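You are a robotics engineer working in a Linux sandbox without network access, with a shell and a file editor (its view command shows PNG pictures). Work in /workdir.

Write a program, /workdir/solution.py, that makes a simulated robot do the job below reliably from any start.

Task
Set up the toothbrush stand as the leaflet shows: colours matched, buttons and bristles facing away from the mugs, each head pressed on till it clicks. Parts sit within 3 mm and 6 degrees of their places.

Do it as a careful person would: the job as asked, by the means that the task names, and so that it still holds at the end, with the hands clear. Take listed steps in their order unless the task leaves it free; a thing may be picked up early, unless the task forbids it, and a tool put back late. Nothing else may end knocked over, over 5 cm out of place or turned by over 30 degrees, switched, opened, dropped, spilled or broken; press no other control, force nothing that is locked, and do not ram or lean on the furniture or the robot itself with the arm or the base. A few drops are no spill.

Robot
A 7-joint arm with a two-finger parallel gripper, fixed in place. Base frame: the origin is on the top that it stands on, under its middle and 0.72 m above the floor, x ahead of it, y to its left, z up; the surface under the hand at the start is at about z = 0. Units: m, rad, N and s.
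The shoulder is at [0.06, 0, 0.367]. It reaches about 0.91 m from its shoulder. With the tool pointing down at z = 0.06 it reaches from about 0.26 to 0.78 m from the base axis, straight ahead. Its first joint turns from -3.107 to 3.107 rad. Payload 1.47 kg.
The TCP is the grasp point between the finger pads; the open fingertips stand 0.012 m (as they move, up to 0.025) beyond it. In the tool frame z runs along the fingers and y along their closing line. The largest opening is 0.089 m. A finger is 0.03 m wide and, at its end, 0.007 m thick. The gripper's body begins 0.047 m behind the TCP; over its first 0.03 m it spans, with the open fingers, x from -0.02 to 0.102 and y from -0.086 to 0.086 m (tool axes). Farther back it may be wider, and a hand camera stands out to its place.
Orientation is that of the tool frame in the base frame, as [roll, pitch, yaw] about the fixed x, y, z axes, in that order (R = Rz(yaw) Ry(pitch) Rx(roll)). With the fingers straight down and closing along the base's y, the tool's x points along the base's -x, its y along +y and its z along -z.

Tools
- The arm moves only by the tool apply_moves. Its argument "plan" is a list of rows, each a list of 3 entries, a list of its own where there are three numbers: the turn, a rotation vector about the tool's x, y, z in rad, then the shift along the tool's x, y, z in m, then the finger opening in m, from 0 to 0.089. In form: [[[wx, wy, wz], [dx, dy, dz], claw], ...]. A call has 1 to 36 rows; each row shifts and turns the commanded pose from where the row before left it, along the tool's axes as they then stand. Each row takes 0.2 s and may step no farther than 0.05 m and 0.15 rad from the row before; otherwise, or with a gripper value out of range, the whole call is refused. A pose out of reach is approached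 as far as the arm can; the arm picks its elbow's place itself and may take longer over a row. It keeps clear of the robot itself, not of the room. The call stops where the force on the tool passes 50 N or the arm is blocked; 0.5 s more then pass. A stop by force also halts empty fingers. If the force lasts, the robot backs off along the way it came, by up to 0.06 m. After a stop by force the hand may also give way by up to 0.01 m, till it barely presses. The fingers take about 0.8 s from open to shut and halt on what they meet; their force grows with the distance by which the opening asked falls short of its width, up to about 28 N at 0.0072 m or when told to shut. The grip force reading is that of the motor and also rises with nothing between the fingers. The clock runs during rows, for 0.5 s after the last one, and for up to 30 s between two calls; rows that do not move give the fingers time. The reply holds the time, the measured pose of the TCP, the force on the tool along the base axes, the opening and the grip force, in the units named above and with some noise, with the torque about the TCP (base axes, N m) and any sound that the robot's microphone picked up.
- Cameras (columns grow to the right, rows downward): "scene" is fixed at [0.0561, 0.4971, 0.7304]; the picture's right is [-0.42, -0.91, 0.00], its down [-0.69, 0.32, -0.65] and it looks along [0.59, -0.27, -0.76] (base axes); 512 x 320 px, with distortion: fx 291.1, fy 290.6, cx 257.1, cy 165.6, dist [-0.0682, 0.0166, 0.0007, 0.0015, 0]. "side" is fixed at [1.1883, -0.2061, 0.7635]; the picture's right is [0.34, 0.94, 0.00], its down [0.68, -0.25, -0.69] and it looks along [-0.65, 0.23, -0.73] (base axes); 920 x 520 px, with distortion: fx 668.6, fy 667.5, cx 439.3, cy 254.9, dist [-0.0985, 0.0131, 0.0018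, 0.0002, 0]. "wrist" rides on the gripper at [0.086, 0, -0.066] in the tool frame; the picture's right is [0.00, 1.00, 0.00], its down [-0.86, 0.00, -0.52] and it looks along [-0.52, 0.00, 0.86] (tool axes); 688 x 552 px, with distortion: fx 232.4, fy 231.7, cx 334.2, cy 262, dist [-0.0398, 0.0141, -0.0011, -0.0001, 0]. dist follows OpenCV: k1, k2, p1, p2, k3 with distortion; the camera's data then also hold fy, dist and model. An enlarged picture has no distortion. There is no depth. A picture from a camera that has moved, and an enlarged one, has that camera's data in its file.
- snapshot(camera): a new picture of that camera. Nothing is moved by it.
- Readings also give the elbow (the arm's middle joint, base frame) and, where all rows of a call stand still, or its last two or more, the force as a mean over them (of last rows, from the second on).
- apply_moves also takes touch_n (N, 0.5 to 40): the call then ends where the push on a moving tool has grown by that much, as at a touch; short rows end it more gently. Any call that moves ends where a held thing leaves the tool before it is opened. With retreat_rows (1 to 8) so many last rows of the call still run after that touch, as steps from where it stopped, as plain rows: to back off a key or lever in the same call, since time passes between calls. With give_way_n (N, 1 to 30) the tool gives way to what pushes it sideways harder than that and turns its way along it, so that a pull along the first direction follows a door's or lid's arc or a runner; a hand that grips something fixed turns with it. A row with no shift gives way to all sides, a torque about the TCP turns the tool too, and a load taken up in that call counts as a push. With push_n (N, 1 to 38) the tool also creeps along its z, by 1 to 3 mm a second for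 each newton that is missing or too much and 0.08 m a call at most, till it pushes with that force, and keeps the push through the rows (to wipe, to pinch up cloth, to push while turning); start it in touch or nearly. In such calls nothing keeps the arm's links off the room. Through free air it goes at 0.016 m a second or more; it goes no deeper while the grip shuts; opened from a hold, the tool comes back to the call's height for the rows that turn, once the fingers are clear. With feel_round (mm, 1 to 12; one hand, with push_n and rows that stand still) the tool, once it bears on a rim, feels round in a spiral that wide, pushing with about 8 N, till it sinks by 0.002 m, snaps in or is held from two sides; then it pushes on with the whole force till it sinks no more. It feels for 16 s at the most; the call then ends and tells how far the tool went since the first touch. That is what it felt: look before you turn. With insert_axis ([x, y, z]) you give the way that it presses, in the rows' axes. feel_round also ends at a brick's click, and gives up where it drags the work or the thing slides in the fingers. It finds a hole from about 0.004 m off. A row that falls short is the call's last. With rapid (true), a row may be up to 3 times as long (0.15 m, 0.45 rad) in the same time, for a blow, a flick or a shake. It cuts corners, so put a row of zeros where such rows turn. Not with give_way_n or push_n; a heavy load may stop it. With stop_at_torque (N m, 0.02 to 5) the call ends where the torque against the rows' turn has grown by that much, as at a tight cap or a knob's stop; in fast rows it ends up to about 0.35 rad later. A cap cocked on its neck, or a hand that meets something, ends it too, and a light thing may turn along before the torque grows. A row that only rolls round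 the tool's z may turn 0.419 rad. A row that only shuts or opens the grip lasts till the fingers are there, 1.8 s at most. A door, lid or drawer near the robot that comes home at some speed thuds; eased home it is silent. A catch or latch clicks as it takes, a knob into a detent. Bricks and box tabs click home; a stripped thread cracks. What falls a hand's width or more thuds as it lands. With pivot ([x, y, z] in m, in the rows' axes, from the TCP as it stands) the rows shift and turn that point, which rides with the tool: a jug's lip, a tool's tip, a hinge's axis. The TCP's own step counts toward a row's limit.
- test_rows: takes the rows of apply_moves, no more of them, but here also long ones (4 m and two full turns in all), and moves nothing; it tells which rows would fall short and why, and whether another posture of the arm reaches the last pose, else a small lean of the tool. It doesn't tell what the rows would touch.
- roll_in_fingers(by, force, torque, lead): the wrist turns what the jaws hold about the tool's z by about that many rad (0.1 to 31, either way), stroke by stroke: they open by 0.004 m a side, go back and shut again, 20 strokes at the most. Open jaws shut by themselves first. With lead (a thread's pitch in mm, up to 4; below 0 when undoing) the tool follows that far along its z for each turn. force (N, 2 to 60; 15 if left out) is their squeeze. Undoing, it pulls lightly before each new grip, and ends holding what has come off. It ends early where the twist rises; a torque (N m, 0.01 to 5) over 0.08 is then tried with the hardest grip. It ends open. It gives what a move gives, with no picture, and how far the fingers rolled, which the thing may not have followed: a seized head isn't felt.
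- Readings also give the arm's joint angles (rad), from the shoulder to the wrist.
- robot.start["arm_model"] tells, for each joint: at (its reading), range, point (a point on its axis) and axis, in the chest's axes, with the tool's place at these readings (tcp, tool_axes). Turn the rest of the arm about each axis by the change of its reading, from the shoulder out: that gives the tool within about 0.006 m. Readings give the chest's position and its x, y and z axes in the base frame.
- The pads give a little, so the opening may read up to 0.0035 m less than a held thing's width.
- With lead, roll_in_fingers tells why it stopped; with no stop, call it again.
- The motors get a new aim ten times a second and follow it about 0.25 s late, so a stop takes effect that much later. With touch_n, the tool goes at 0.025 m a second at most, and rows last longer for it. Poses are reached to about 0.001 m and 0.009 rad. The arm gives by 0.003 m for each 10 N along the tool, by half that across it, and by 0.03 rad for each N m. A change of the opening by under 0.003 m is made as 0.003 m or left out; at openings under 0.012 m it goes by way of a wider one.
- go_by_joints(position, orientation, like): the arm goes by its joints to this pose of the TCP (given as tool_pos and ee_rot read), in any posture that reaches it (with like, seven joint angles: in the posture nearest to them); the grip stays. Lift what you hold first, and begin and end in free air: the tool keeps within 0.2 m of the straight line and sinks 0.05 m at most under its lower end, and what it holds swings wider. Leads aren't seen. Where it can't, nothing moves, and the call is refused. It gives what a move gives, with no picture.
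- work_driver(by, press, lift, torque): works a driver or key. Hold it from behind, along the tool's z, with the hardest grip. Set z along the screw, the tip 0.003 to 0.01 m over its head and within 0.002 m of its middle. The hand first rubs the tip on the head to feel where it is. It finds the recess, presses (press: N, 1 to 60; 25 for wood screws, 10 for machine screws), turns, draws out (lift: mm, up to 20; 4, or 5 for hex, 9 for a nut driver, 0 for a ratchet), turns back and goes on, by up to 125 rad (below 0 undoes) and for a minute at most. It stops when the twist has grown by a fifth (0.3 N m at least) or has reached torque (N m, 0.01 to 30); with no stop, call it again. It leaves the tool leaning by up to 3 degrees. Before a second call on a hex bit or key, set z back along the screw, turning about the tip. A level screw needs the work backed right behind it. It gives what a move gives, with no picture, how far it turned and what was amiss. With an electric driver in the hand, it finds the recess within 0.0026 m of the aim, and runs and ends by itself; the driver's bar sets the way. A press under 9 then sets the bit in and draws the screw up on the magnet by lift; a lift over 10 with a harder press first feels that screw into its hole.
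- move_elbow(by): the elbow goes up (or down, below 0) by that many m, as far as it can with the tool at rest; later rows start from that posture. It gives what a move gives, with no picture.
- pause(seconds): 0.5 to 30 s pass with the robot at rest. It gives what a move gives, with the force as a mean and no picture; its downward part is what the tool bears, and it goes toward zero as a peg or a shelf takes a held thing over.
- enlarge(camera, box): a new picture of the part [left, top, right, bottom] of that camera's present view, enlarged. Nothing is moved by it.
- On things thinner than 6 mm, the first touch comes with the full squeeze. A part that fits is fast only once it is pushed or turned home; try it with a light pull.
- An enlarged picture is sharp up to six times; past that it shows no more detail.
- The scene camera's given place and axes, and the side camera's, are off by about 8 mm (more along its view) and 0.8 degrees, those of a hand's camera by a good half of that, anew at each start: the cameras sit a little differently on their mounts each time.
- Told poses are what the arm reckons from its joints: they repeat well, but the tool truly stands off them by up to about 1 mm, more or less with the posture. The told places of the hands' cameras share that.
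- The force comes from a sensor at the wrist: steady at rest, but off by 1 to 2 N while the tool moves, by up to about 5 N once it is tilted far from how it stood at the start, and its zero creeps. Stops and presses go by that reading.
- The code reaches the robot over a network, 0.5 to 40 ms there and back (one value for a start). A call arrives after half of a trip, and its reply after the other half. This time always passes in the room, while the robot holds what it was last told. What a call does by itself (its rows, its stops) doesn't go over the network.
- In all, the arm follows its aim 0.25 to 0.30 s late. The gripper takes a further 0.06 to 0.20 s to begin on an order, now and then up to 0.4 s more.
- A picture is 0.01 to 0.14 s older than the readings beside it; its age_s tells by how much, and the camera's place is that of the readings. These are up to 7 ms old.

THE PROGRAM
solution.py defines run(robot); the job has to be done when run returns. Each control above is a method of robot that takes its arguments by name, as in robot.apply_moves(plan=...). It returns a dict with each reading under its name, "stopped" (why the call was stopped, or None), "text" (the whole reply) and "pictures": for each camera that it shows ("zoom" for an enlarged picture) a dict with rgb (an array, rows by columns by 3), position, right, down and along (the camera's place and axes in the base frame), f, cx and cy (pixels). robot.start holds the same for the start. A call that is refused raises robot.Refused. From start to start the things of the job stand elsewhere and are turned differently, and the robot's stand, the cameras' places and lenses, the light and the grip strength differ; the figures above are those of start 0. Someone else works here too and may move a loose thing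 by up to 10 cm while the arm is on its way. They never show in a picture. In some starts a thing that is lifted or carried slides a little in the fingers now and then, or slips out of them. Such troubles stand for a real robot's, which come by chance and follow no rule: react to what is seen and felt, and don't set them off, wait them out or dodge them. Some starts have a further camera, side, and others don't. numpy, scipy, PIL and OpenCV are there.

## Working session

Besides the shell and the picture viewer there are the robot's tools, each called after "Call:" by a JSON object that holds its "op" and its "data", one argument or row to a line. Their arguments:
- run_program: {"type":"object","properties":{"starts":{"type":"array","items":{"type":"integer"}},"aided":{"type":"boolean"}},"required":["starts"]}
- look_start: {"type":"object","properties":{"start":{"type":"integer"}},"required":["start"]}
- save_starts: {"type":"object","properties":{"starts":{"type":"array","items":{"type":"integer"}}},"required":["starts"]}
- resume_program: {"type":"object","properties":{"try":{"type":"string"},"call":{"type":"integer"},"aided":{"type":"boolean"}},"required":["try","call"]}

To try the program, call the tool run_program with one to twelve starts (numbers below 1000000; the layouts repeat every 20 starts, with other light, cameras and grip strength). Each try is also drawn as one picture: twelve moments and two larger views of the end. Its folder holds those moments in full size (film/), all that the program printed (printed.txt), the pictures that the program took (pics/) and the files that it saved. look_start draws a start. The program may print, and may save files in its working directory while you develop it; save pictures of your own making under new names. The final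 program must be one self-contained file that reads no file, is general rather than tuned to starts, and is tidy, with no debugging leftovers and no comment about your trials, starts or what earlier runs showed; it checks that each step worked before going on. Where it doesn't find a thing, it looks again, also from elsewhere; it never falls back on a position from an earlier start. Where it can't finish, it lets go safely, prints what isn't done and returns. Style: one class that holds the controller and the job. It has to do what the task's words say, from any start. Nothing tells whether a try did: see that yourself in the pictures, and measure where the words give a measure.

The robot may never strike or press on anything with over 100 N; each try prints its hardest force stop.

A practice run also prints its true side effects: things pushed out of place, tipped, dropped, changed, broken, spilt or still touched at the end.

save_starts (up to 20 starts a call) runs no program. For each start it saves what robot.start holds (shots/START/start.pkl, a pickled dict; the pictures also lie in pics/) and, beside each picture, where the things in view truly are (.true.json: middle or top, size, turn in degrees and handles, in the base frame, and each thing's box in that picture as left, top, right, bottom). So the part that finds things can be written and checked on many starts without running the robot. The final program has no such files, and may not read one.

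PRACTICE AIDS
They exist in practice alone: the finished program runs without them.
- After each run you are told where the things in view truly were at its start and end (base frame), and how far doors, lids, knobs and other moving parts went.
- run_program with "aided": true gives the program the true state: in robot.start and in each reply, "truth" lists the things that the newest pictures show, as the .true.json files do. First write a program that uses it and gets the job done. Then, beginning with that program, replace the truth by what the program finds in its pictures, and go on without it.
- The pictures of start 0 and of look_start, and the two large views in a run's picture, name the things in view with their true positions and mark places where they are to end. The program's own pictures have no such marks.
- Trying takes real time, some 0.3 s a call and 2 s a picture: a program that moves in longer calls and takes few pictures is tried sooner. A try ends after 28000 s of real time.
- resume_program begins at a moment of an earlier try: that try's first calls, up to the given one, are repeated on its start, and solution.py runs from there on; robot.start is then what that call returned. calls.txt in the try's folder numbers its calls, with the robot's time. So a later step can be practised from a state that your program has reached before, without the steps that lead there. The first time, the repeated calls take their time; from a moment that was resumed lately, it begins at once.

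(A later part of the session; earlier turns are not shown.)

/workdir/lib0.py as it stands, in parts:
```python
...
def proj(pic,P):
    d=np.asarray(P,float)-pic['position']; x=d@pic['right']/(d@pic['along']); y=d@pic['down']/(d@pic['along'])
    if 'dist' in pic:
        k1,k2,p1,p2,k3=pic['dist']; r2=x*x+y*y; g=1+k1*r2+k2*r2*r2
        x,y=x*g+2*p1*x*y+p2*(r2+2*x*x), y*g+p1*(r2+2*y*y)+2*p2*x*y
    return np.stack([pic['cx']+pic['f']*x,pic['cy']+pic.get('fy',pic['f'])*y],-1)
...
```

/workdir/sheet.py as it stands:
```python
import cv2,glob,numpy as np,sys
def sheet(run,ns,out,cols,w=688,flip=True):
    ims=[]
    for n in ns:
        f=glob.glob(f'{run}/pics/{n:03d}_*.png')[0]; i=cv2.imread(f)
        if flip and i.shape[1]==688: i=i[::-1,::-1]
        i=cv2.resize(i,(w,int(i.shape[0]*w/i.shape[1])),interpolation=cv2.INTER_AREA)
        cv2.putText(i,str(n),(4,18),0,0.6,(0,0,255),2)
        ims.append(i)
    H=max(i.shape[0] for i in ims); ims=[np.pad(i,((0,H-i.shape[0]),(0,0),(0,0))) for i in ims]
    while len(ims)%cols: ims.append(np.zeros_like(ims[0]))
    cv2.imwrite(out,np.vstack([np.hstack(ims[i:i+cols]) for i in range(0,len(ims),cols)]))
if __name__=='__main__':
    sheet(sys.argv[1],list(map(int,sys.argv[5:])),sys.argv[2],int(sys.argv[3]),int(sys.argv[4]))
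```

View /workdir/v/a.png

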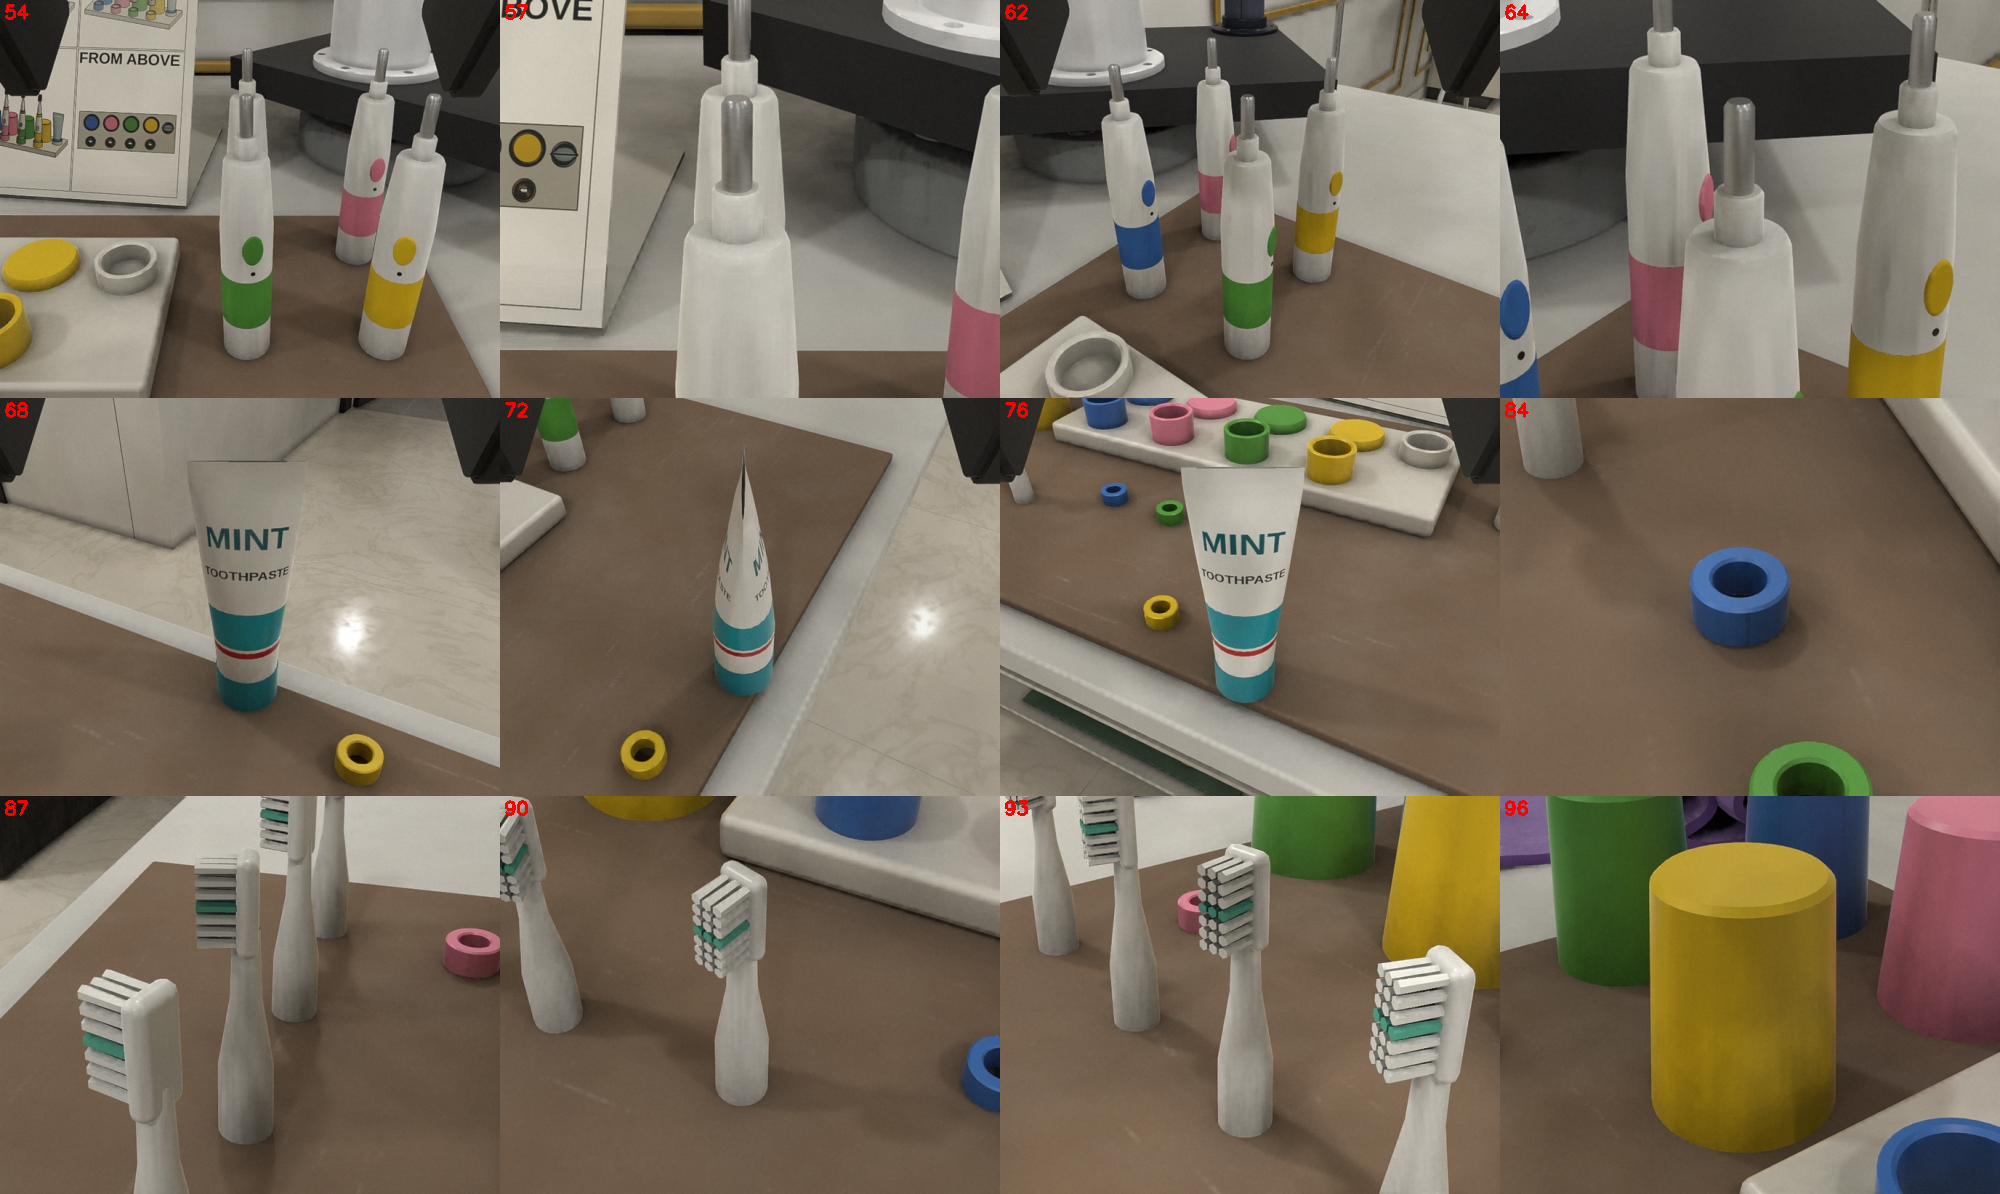

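View /workdir/v/b.png

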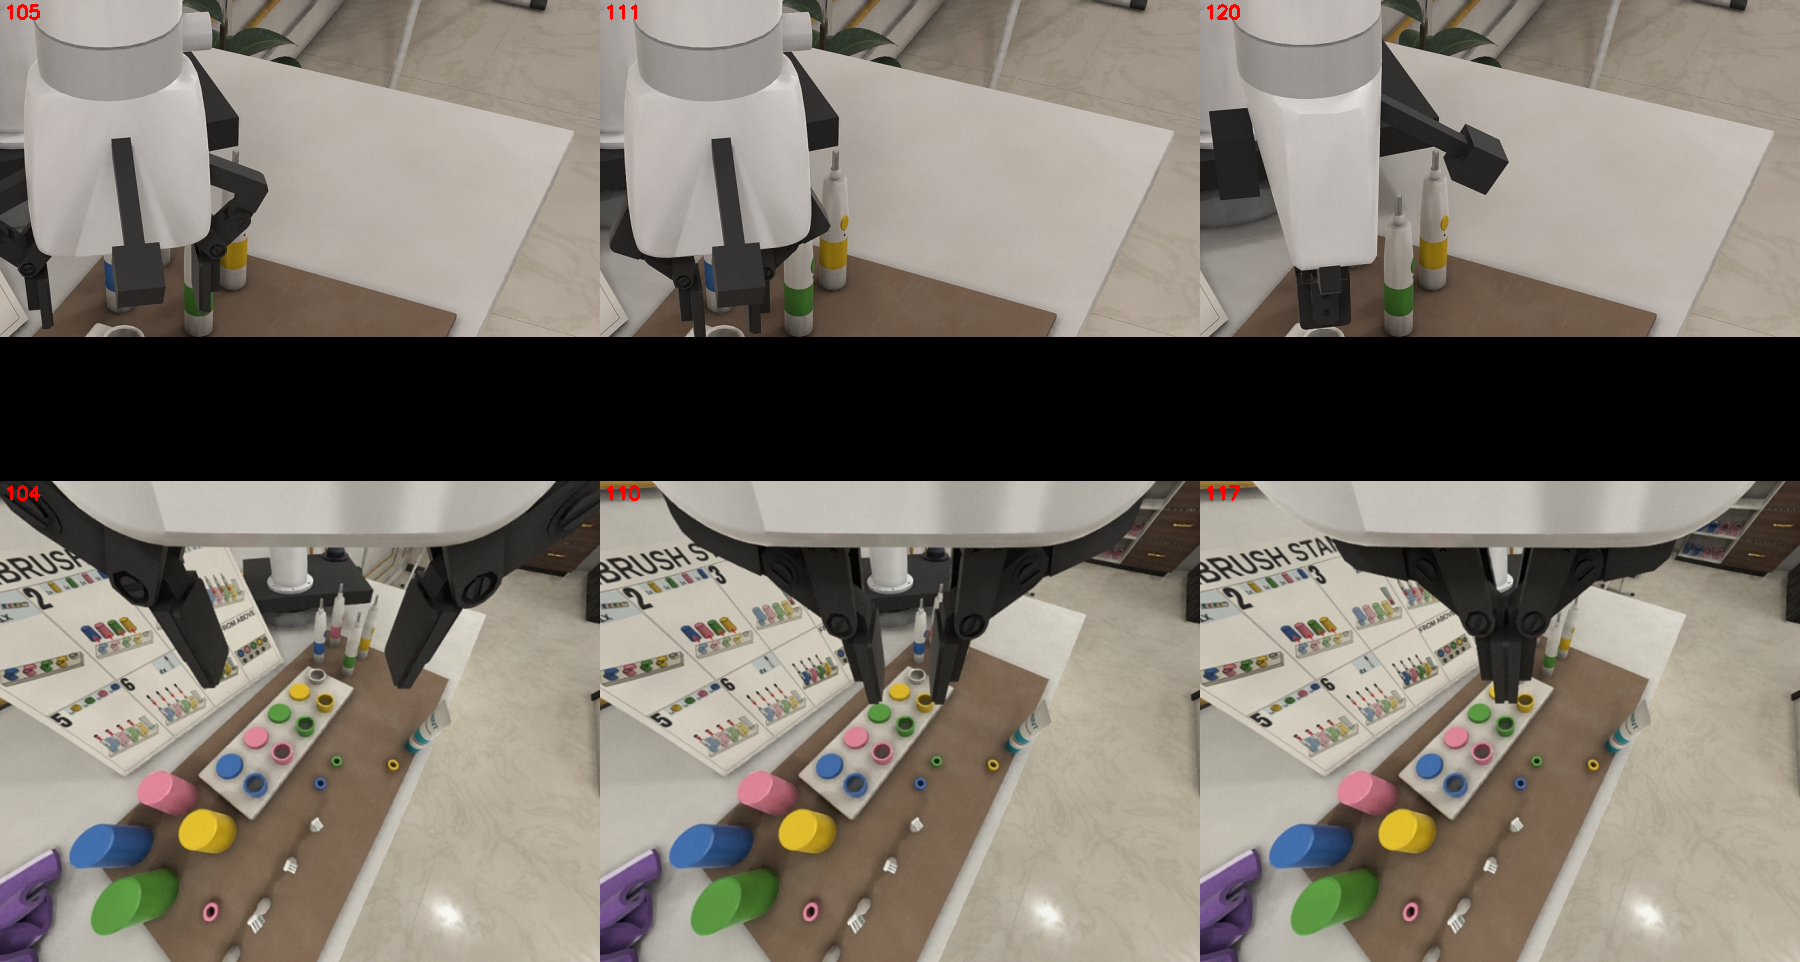

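```bash
cd /workdir; cat > vis0.py <<'E'
import numpy as np, cv2, json, glob
from scipy.spatial.transform import Rotation as Rot
from scipy.optimize import least_squares
from types import SimpleNamespace as NS
np.set_printoptions(precision=4,suppress=True,linewidth=160)
def load(run,n):
    f=glob.glob(f'{run}/pics/{n:03d}_*.png'); f=[x for x in f if 'wrist' in x or 'zoom' in x][0]
    d=json.load(open(f[:-3]+'json')); d['rgb']=cv2.imread(f)[:,:,::-1].copy(); return d
def mkview(d):
    R=Rot.from_matrix(np.array([d['right'],d['down'],d['along']]).T).as_matrix()
    v=NS(rgb=d['rgb'],R0=R,c0=np.array(d['position']),f=np.array([d['f'],d.get('fy',d['f'])]),pp=np.array([d['cx'],d['cy']]),dist=d.get('dist'))
    v.R,v.c=v.R0,v.c0
    v.lab=cv2.GaussianBlur(cv2.cvtColor(d['rgb'].astype(np.float32)/255,cv2.COLOR_RGB2Lab),(0,0),0.8)
    return v
def setcal(v,cal):
    v.R=v.R0@Rot.from_rotvec(cal[3:6]).as_matrix(); v.c=v.c0+v.R0@cal[:3]
def proj(v,P):
    d=(np.asarray(P)-v.c)@v.R; xy=d[...,:2]/d[...,2:]
    if v.dist is not None:
        k1,k2,p1,p2,k3=v.dist; x,y=xy[...,0],xy[...,1]; r2=x*x+y*y; g=1+k1*r2+k2*r2*r2
        xy=np.stack([x*g+2*p1*x*y+p2*(r2+2*x*x), y*g+p1*(r2+2*y*y)+2*p2*x*y],-1)
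    return xy*v.f+v.pp
def ray(v,uv):
    xy=(np.asarray(uv,float)-v.pp)/v.f
    return np.concatenate([xy,np.ones(xy.shape[:-1]+(1,))],-1)@v.R.T
def lathe(prof,n=48):
    a=np.arange(n)*2*np.pi/n
    return np.concatenate([np.c_[r*np.cos(a),r*np.sin(a),np.full(n,z)] for r,z in prof])
def outline(v,P,gap=6):
    uv=proj(v,P); h=cv2.convexHull(uv.astype(np.float32),returnPoints=False)[:,0]
    a,b=h,np.roll(h,-1); e=uv[b]-uv[a]; L=np.linalg.norm(e,axis=1); cum=np.r_[0,np.cumsum(L)]
    s=np.arange(gap/2,cum[-1],gap); k=np.searchsorted(cum,s)-1; t=(s-cum[k])/L[k]
    n=np.c_[e[k,1],-e[k,0]]/L[k,None]
    return a[k],b[k],t,n,uv[h]
def sample(img,uv):
    return cv2.remap(img,uv[...,0].astype(np.float32),uv[...,1].astype(np.float32),cv2.INTER_LINEAR,borderMode=cv2.BORDER_REPLICATE)
def edges(v,uv,n,reach,w=(0.3,1,1)):
    s=np.arange(-reach-2,reach+2.1,0.5); pr=sample(v.lab,uv[:,None]+n[:,None]*s[None,:,None])*np.array(w,np.float32)
    g=np.linalg.norm(pr[:,2:]-pr[:,:-2],axis=2); s=s[1:-1]
    k=np.argmax(g[:,3:-3],1)+3; i=np.arange(len(k))
    a,b,c=g[i,k-1],g[i,k],g[i,k+1]; d=np.clip(0.5*(a-c)/np.minimum(a-2*b+c,-1e-6),-1,1)
    H,W=v.lab.shape[:2]; ok=(b>=a)&(b>=c)&(uv[:,0]>reach)&(uv[:,1]>reach)&(uv[:,0]<W-reach)&(uv[:,1]<H-reach)
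    return s[k]+0.5*d,b*ok
def fit(views,model,x0,reaches,calidx=None,prior=None,w=(0.3,1,1),gmin=4,verbose=True):
    """model(x)-> list of vertex clouds (convex pieces), with (cloud, use) pairs"""
    x=np.array(x0,float)
    for reach in reaches:
        obs=[]; pcs=model(x)
        for vi,v in enumerate(views):
            if calidx is not None: setcal(v,x[calidx])
            outs=[outline(v,P) for P,_ in pcs]
            for j,(P,use) in enumerate(pcs):
                if not use: continue
                a,b,t,n,poly=outs[j]; Q=P[a]*(1-t[:,None])+P[b]*t[:,None]; uv=proj(v,Q); keep=np.ones(len(uv),bool)
                for k,o in enumerate(outs):
                    if k!=j and (use is True or k in use): keep&=np.array([cv2.pointPolygonTest(o[4].astype(np.float32),tuple(map(float,p)),True)<-1.0 for p in uv])
                d,g=edges(v,uv,n,reach,w); keep&=g>gmin
                if keep.any(): obs.append((vi,j,a[keep],b[keep],t[keep,None],n[keep],(uv+n*d[:,None])[keep]))
        def res(x,split=False):
            pcs=model(x); r=[]
            if calidx is not None:
                for v in views: setcal(v,x[calidx])
            for vi,j,a,b,t,n,e in obs:
                P=pcs[j][0]; r.append(((proj(views[vi],P[a]*(1-t)+P[b]*t)-e)*n).sum(1))
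            if split: return r
            if prior is not None: r.append(prior(x))
            return np.concatenate(r)
        s=least_squares(res,x,loss='cauchy',f_scale=max(0.4,reach/6),x_scale=1e-3,max_nfev=15,diff_step=None); x=s.x
        if verbose: print(reach,len(s.fun),np.median(abs(s.fun)).round(3))
    r=res(x,True)
    return x,obs,r
def draw(v,pcs,obs=None,vi=None):
    im=v.rgb[:,:,::-1].copy()
    for P,_ in pcs:
        cv2.polylines(im,[np.round(outline(v,P)[4]*16).astype(np.int32)],True,(0,0,255),1,cv2.LINE_AA,4)
    return im[::-1,::-1].copy()
E
cat > m_stand.py <<'E'
from vis0 import *
run='runs/006_start0'
ns=[12,16,19,22,26,29,32,36,39,42,46,49]
V=[mkview(load(run,n)) for n in ns]
# hand picked start values
def model(x):
    X,Y,yaw,z0,sp,dy,rp,hp,rs,hs,ch=x[:11]
    R=Rot.from_euler('z',yaw).as_matrix(); out=[]
    for i in range(4):
        out.append(((lathe([(rp,0),(rp,hp-ch),(rp-ch,hp)])+[(i-1.5)*sp,dy,0])@R.T+[X,Y,z0],True))
        out.append(((lathe([(rs,0),(rs,hs-0.0007),(rs-0.0007,hs)])+[(i-1.5)*sp,0,0])@R.T+[X,Y,z0],True))
    return out
v=V[0]; hsv=cv2.cvtColor(v.rgb,cv2.COLOR_RGB2HSV)
m=((hsv[...,1]>80)&(hsv[...,2]>90)).astype(np.uint8); n,l,st,c=cv2.connectedComponentsWithStats(m)
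for i in range(1,n):
    if st[i,4]>800:
        d=ray(v,c[i]); print(st[i,4],np.median(hsv[l==i],0),v.c+d*(0.034-v.c[2])/d[2])
E
python3 m_stand.py; python3 sheet.py runs/006_start0 v/a.png 4 400 12 16 19 22 26 29 32 36 39 42 46 49
```

```text
11435 [ 15.  83. 107.] [0.4895 0.0722 0.034 ]
6242 [ 15.  83. 110.] [0.5293 0.0318 0.034 ]
1191 [ 51. 143. 137.] [0.5704 0.0113 0.034 ]
40775 [ 15.  88. 104.] [ 0.617  -0.0602  0.034 ]
1208 [108. 147. 153.] [ 0.6037 -0.0249  0.034 ]
3864 [ 23. 187. 153.] [0.4447 0.0139 0.034 ]
2687 [ 51. 130. 125.] [ 0.4954 -0.0357  0.034 ]
3469 [175. 101. 160.] [ 0.5442 -0.0882  0.034 ]
2930 [108.  137.  125.5] [ 0.5959 -0.1368  0.034 ]
5365 [ 24. 204. 194.] [ 0.4018 -0.0314  0.034 ]
5007 [174. 105. 196.] [ 0.5003 -0.13    0.034 ]
4740 [ 51. 146. 135.] [ 0.4501 -0.0817  0.034 ]
4799 [108. 157. 146.] [ 0.549  -0.1809  0.034 ]
4378 [175. 112. 132.] [ 0.5745 -0.2608  0.034 ]
19034 [ 15.  88. 101.] [ 0.4247 -0.1317  0.034 ]
953 [15. 86. 95.] [ 0.2897 -0.0071  0.034 ]
```

View /workdir/v/a.png

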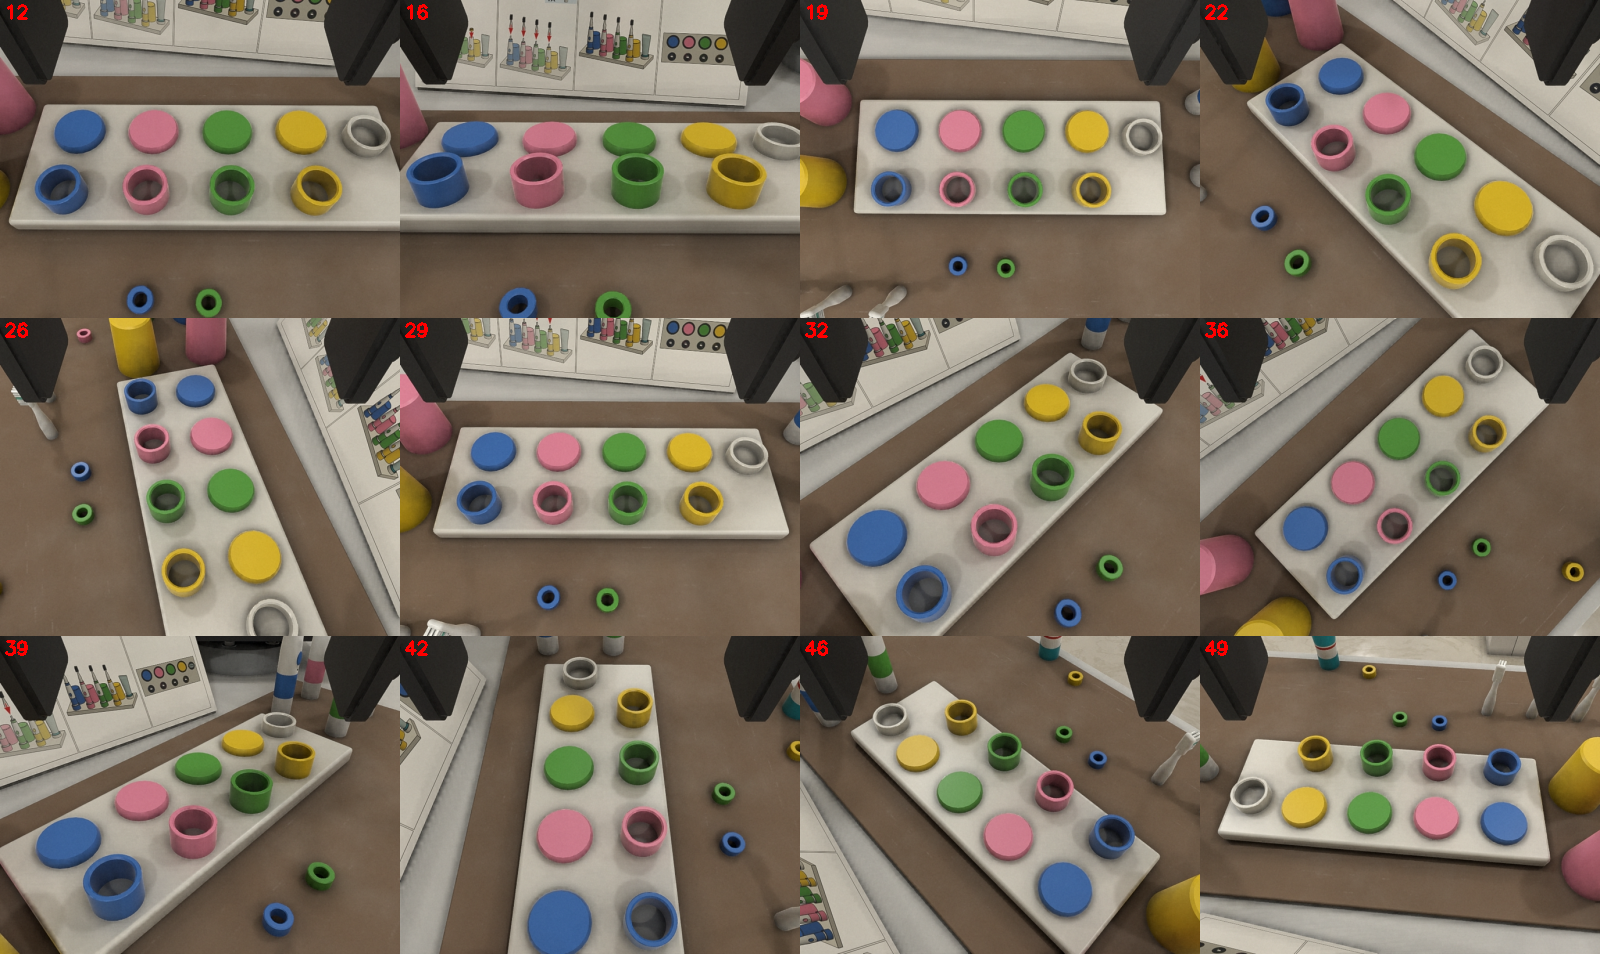

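```bash
cd /workdir; python3 - <<'E'
s=open('m_stand.py').read()
s=s[:s.index('v=V[0]')]+'''
import time;t=time.time()
x0=[0.52,-0.062,np.radians(135),0.024,0.07,0.062,0.023,0.008,0.018,0.022,0.001]+[0]*6
x,obs,r=fit(V,model,x0,[16,12,8,5,3,3],calidx=slice(11,17),prior=lambda x:np.r_[x[11:14]/0.02,(x[10]-0.001)/0.002],w=(0.2,1,1))
print(x[:11]*1000,np.degrees(x[2]),x[11:14]*1000,np.degrees(x[14:17]),time.time()-t)
np.save('cal0.npy',x)
for vi in range(len(V)):
    rr=np.concatenate([q for o,q in zip(obs,r) if o[0]==vi]); n=np.concatenate([o[5] for o in obs if o[0]==vi]); k=abs(rr)<2
    print(vi,np.median(abs(rr)).round(2),np.linalg.lstsq(np.c_[n,np.ones(len(n))][k],rr[k],rcond=None)[0].round(2))
cv2.imwrite('v/a.png',np.hstack([draw(V[i],model(x)) for i in (1,8)]))
'''
open('m_stand.py','w').write(s)
E
python3 m_stand.py
```

```text
16 3588 0.479
12 3667 0.298
8 3715 0.303
5 3708 0.3
3 3684 0.288
3 3690 0.294
[ 520.5259  -58.3932 2362.2604   25.105    69.4995   64.5161   23.2211    9.5364   17.7437   22.169     4.1057] 135.3475482295513 [-2.0608  0.2154  4.4182] [ 0.7583  0.1608 -0.3941] 1.8337147235870361
0 0.26 [-0.11 -0.29 -0.07]
1 0.22 [-0.1   0.05 -0.03]
2 0.47 [ 0.57 -0.25  0.11]
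3 0.22 [-0.27 -0.02 -0.02]
4 0.36 [-0.3  -0.44  0.02]
5 0.17 [-0.07 -0.13 -0.  ]
6 0.32 [ 0.47 -0.09 -0.  ]
7 0.26 [0.27 0.21 0.05]
8 0.2 [ 0.06 -0.14  0.  ]
9 0.26 [0.23 0.01 0.06]
10 0.46 [-0.17  0.64  0.01]
11 0.44 [-0.49  0.48  0.04]
```

View /workdir/v/a.png

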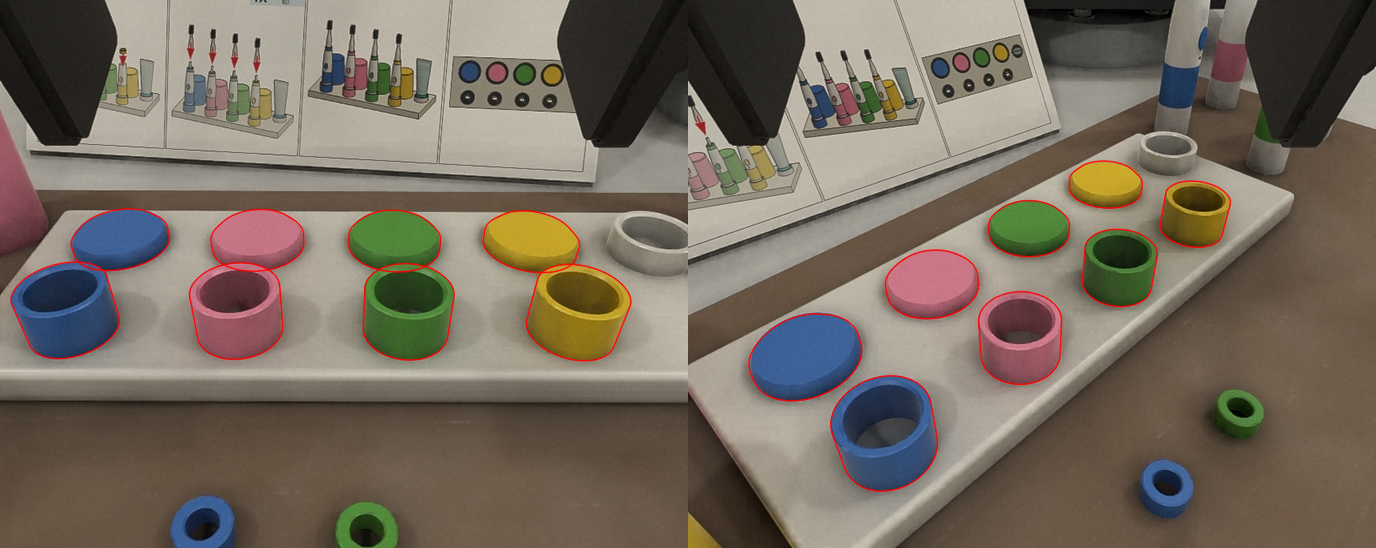

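```bash
cd /workdir; python3 - <<'E'
s=open('vis0.py').read()
s=s.replace("    v.R,v.c=v.R0,v.c0\n","    v.R,v.c,v.f0=v.R0,v.c0,v.f\n")
s=s.replace("v.c=v.c0+v.R0@cal[:3]\n","v.c=v.c0+v.R0@cal[:3]\n    if len(cal)>6: v.f=v.f0*(1+cal[6:8])\n")
open('vis0.py','w').write(s)
s=open('m_stand.py').read()
s=s[:s.index('import time')]
s=s.replace("X,Y,yaw,z0,sp,dy,rp,hp,rs,hs,ch=x[:11]","X,Y,yaw,z0,sp,dy,rp,hp,rs,hs,ch=x[:11]")
s=s.replace("lathe([(rp,0),(rp,hp-ch),(rp-ch,hp)])","lathe([(rp,0),(rp-ch,hp)])")
s+='''
x0=[0.52,-0.059,np.radians(135),0.024,0.07,0.065,0.023,0.008,0.018,0.022,0.002]+[-0.002,0,0.004,0.013,0.003,-0.007,0,0]
for name,pr in (('fixf',lambda x:np.r_[x[17:19]/1e-6]),('freef',lambda x:np.r_[x[17:19]/1]),('freef,sp',lambda x:np.r_[x[17:19]/1,(x[4]-0.07)/1e-7])):
    x,obs,r=fit(V,model,x0,[8,5,3,3],calidx=slice(11,19),prior=pr,w=(0.2,1,1),verbose=False)
    print(name,np.median(abs(np.concatenate(r))),x[:11]*1000,np.degrees(x[2]),x[11:14]*1000,np.degrees(x[14:17]),x[17:])
    np.save('cal_%s.npy'%name,x)
    for vi in range(len(V)):
        rr=np.concatenate([q for o,q in zip(obs,r) if o[0]==vi]); n=np.concatenate([o[5] for o in obs if o[0]==vi]); k=abs(rr)<2
        print(np.linalg.lstsq(np.c_[n,np.ones(len(n))][k],rr[k],rcond=None)[0].round(2)[:2],end='')
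    print()
'''
open('m_stand.py','w').write(s)
E
python3 m_stand.py; cat runs/006_start0/pics/012_zoom.json
```

```text
fixf 0.27389571024963266 [ 520.6966  -58.2913 2361.5504   25.033    69.7415   64.897    23.5513    7.1328   17.8448   21.9834    1.336 ] 135.30687211072404 [-2.0076 -0.0704  3.5266] [ 0.7398  0.1496 -0.3651] [ 0. -0.]
[-0.13 -0.16][-0.14 -0.01][ 0.58 -0.3 ][-0.21  0.05][-0.21 -0.47][-0.06 -0.04][ 0.39 -0.  ][0.14 0.22][ 0.05 -0.08][ 0.14 -0.08][-0.04  0.49][-0.46  0.35]
freef 0.26585893779005765 [ 520.5406  -58.4179 2361.3224   24.9906   69.3868   64.5673   23.4251    7.0691   17.7575   21.8804    1.3083] 135.2938070697405 [-1.9958 -0.1645  4.0059] [ 0.7226  0.1487 -0.3521] [0.0041 0.004 ]
[-0.11 -0.17][-0.13 -0.05][ 0.59 -0.29][-0.18  0.09][-0.2  -0.45][-0.07 -0.07][ 0.35 -0.  ][0.15 0.23][ 0.02 -0.07][ 0.17 -0.07][-0.03  0.46][-0.48  0.31]
freef,sp 0.2660029569892445 [ 520.8176  -58.2079 2361.5613   24.9919   70.       65.1385   23.6393    7.2229   17.9098   22.0872    1.3802] 135.3074977978525 [-2.0172 -0.0071  2.3474] [ 0.7532  0.1504 -0.3649] [ 0.0003 -0.    ]
[-0.11 -0.17][-0.13 -0.02][ 0.58 -0.29][-0.21  0.05][-0.19 -0.46][-0.07 -0.04][0.38 0.01][0.1  0.22][ 0.03 -0.08][ 0.13 -0.07][-0.04  0.48][-0.48  0.37]
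{"position": [0.599, 0.0299, 0.2868], "right": [0.709, -0.7052, 0.0], "down": [-0.6033, -0.6066, 0.5177], "along": [-0.3651, -0.3671, -0.8555], "f": 566.0, "cx": 345.5, "cy": 273.1, "age_s": 0.037}
```

```bash
cd /workdir; cat > m_parts.py <<'E'
from vis0 import *
run='runs/006_start0'; cal=np.load('cal_freef,sp.npy')[11:17]
def VV(ns):
    V=[mkview(load(run,n)) for n in ns]
    for v in V: setcal(v,cal)
    return V
def rep(name,x,r): print(name,(x*1000).round(2),np.median(abs(np.concatenate(r))).round(2))
if __name__=='__main__':
    ims=[]
    V=VV([79,82,84,12,19,32])
    m=lambda x:[(lathe([(x[3]-.0006,0),(x[3],.0006),(x[3],x[4]-.0006),(x[3]-.0006,x[4])])+x[:3],True)]
    x,o,r=fit(V,m,[0.605,-0.025,0.008,0.0098,0.01],[12,6,3,3],verbose=False); rep('ring',x,r); ring=x
    m2=lambda y:[(lathe([(y[0],ring[4])])+ring[:3],True)]
    y,o,r=fit(V[:3],m2,[0.0055],[4,3],w=(1,1,1),verbose=False); rep('hole',y,r)
    ims.append(draw(V[2],m(x)+m2(y)))
    V=VV([96,100,26,16,49])
    m=lambda x:[(lathe([(x[3],0),(x[4],x[5]-x[6]),(x[4]-x[6],x[5])])+x[:3],True)]
    x,o,r=fit(V,m,[0.654,-0.201,0.008,0.0283,0.024,0.072,0.002],[12,6,3,3],verbose=False); rep('mug',x,r)
    ims.append(draw(V[0],m(x)))
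    V=VV([54,59,62])
    m=lambda x:[(lathe([(x[2],x[3]),(x[2],x[4])])+[x[0],x[1],0.008],True)]
    x,o,r=fit(V,m,[0.339,0.099,0.0135,0.025,0.058],[12,6,3,3],verbose=False); rep('band',x,r)
    ims.append(draw(V[1],m(x)))
    V=VV([68,72,76])
    m=lambda x:[(lathe([(x[2],0),(x[2],x[3])])+[x[0],x[1],0.008],True)]
    x,o,r=fit(V,m,[0.563,0.171,0.015,0.016],[12,6,3,3],verbose=False); rep('cap',x,r)
    ims.append(draw(V[0],m(x)))
    V=VV([87,93])
    m=lambda x:[(lathe([(x[2],0),(x[2],0.02),(0.0035,0.05)])+[x[0],x[1],0.008],True)]
    x,o,r=fit(V,m,[0.715,-0.09,0.007],[12,6,3,3],w=(1,1,1),verbose=False); rep('head',x,r)
    ims.append(draw(V[0],m(x)))
    V=VV([12,19,29,32,36,39,42,46,49]); s=np.load('cal_freef,sp.npy'); R=Rot.from_euler('z',s[2]).as_matrix(); T=np.array([s[0],s[1],s[3]])
    m=lambda x:[((lathe([(x[2],0),(x[2],x[3])])+[x[0],x[1],0])@R.T+T,True)]
    x,o,r=fit(V,m,[0.165,0.06,0.019,0.012],[8,5,3,3],w=(1,1,1),gmin=1,verbose=False); rep('cup',x,r); cup=x
    m2=lambda x:[((lathe([(x[0],cup[3])])+[cup[0],cup[1],0])@R.T+T,True)]
    y,o,r=fit(V,m2,[0.016],[3,3],w=(1,1,1),gmin=1,verbose=False); rep('cup hole',y,r)
    m3=lambda x:[((lathe([(x[0],0.0215)])+[(i-1.5)*0.07,0,0])@R.T+T,True) for i in range(4)]
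    z,o,r=fit(V,m3,[0.0145],[3,3],w=(1,1,1),gmin=1,verbose=False); rep('socket hole',z,r)
    m4=lambda x:[(np.array([[a,b,c] for a in x[:2] for b in x[2:4] for c in (-0.017,-0.001)])@R.T+T,True)]
    p,o,r=fit(V,m4,[-0.14,0.19,-0.025,0.095],[12,8,5,3],w=(1,1,1),verbose=False); rep('plate',p,r)
    ims.append(draw(V[0],m(x)+m2(y)+m3(z)+m4(p)))
    cv2.imwrite('v/a.png',np.vstack([np.hstack([i[:545] for i in ims[:3]]),np.hstack([i[:545] for i in ims[3:]])]))
E
python3 m_parts.py
```

```text
ring [604.29 -25.26   6.82   9.8   10.13] 0.4
hole [5.38] 1.98
mug [ 653.21 -201.01    7.3    28.35   24.49   71.8     1.92] 0.21
band [338.59  98.68  13.69  25.09  63.46] 0.3
cap [562.6  170.13  15.19   9.54] 0.39
head [712.91 -91.52   7.1 ] 0.93
cup [162.79  57.85  19.51  13.66] 0.34
cup hole [15.68] 0.76
socket hole [13.94] 0.75
plate [-129.35  188.73  -25.18  101.19] 0.57
```

View /workdir/v/a.png

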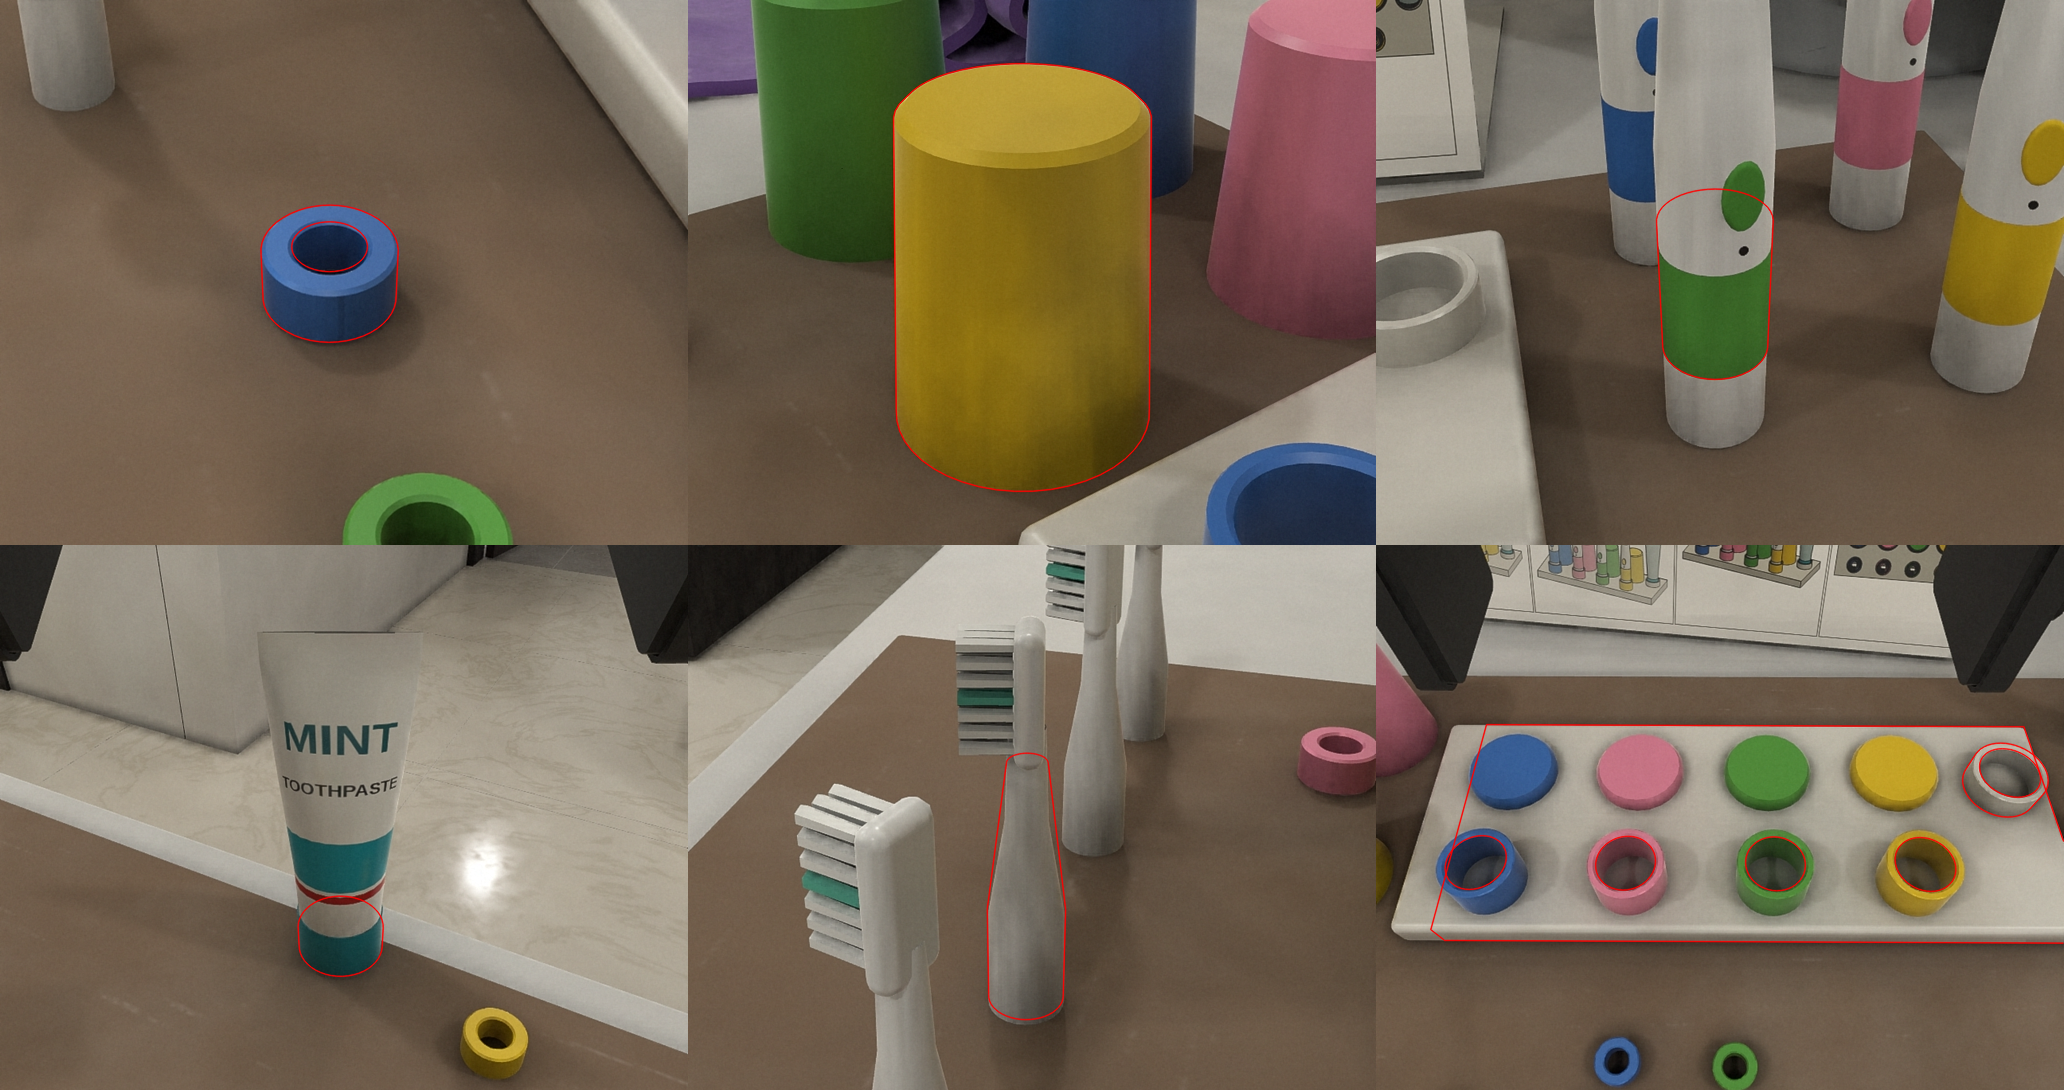

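```bash
cd /workdir; cat > m_rect.py <<'E'
from m_parts import *
def rect(v,base,wr,z0,z1,sc,e=None):
    d=np.array(base)-v.c; d[2]=0; d/=np.linalg.norm(d)
    if e is None: e=np.array([d[1],-d[0],0])
    s=np.arange(-wr,wr,1/sc); z=np.arange(z1,z0,-1/sc)
    P=np.array(base)+s[None,:,None]*e*1e-3+z[:,None,None]*np.array([0,0,1e-3])
    im=sample(v.rgb,proj(v,P))[:,:,::-1].copy()
    for k in range(int(z0//5*5),int(z1),5):
        y=int((z1-k)*sc); cv2.line(im,(0,y),(im.shape[1] if k%10==0 else 12,y),(0,0,255),1)
        if k%10==0: cv2.putText(im,str(k),(0,y-2),0,0.45,(0,255,255),1)
    for k in range(-int(wr//5*5),int(wr),5):
        x=int((k+wr)*sc)
        for y in range(0,im.shape[0],8): im[y,x]=(255,0,0)
    return im
V=VV([54,62,57,64,68,72,87,93])
H=[0.3386,0.0987,0.007]; T=[0.5626,0.1701,0.007]; B=[0.7129,-0.0915,0.007]
ims=[rect(V[0],H,20,-8,160,6),rect(V[1],H,20,-8,160,6),rect(V[2],H,14,105,156,19.76),rect(V[4],T,26,-18,125,7.05),rect(V[5],T,20,-18,125,7.05),rect(V[6],B,18,-5,80,11.86)]
h=min(i.shape[0] for i in ims); cv2.imwrite('v/a.png',np.hstack([i[:h] for i in ims]))
E
python3 m_rect.py
```

```text
(no output)
```

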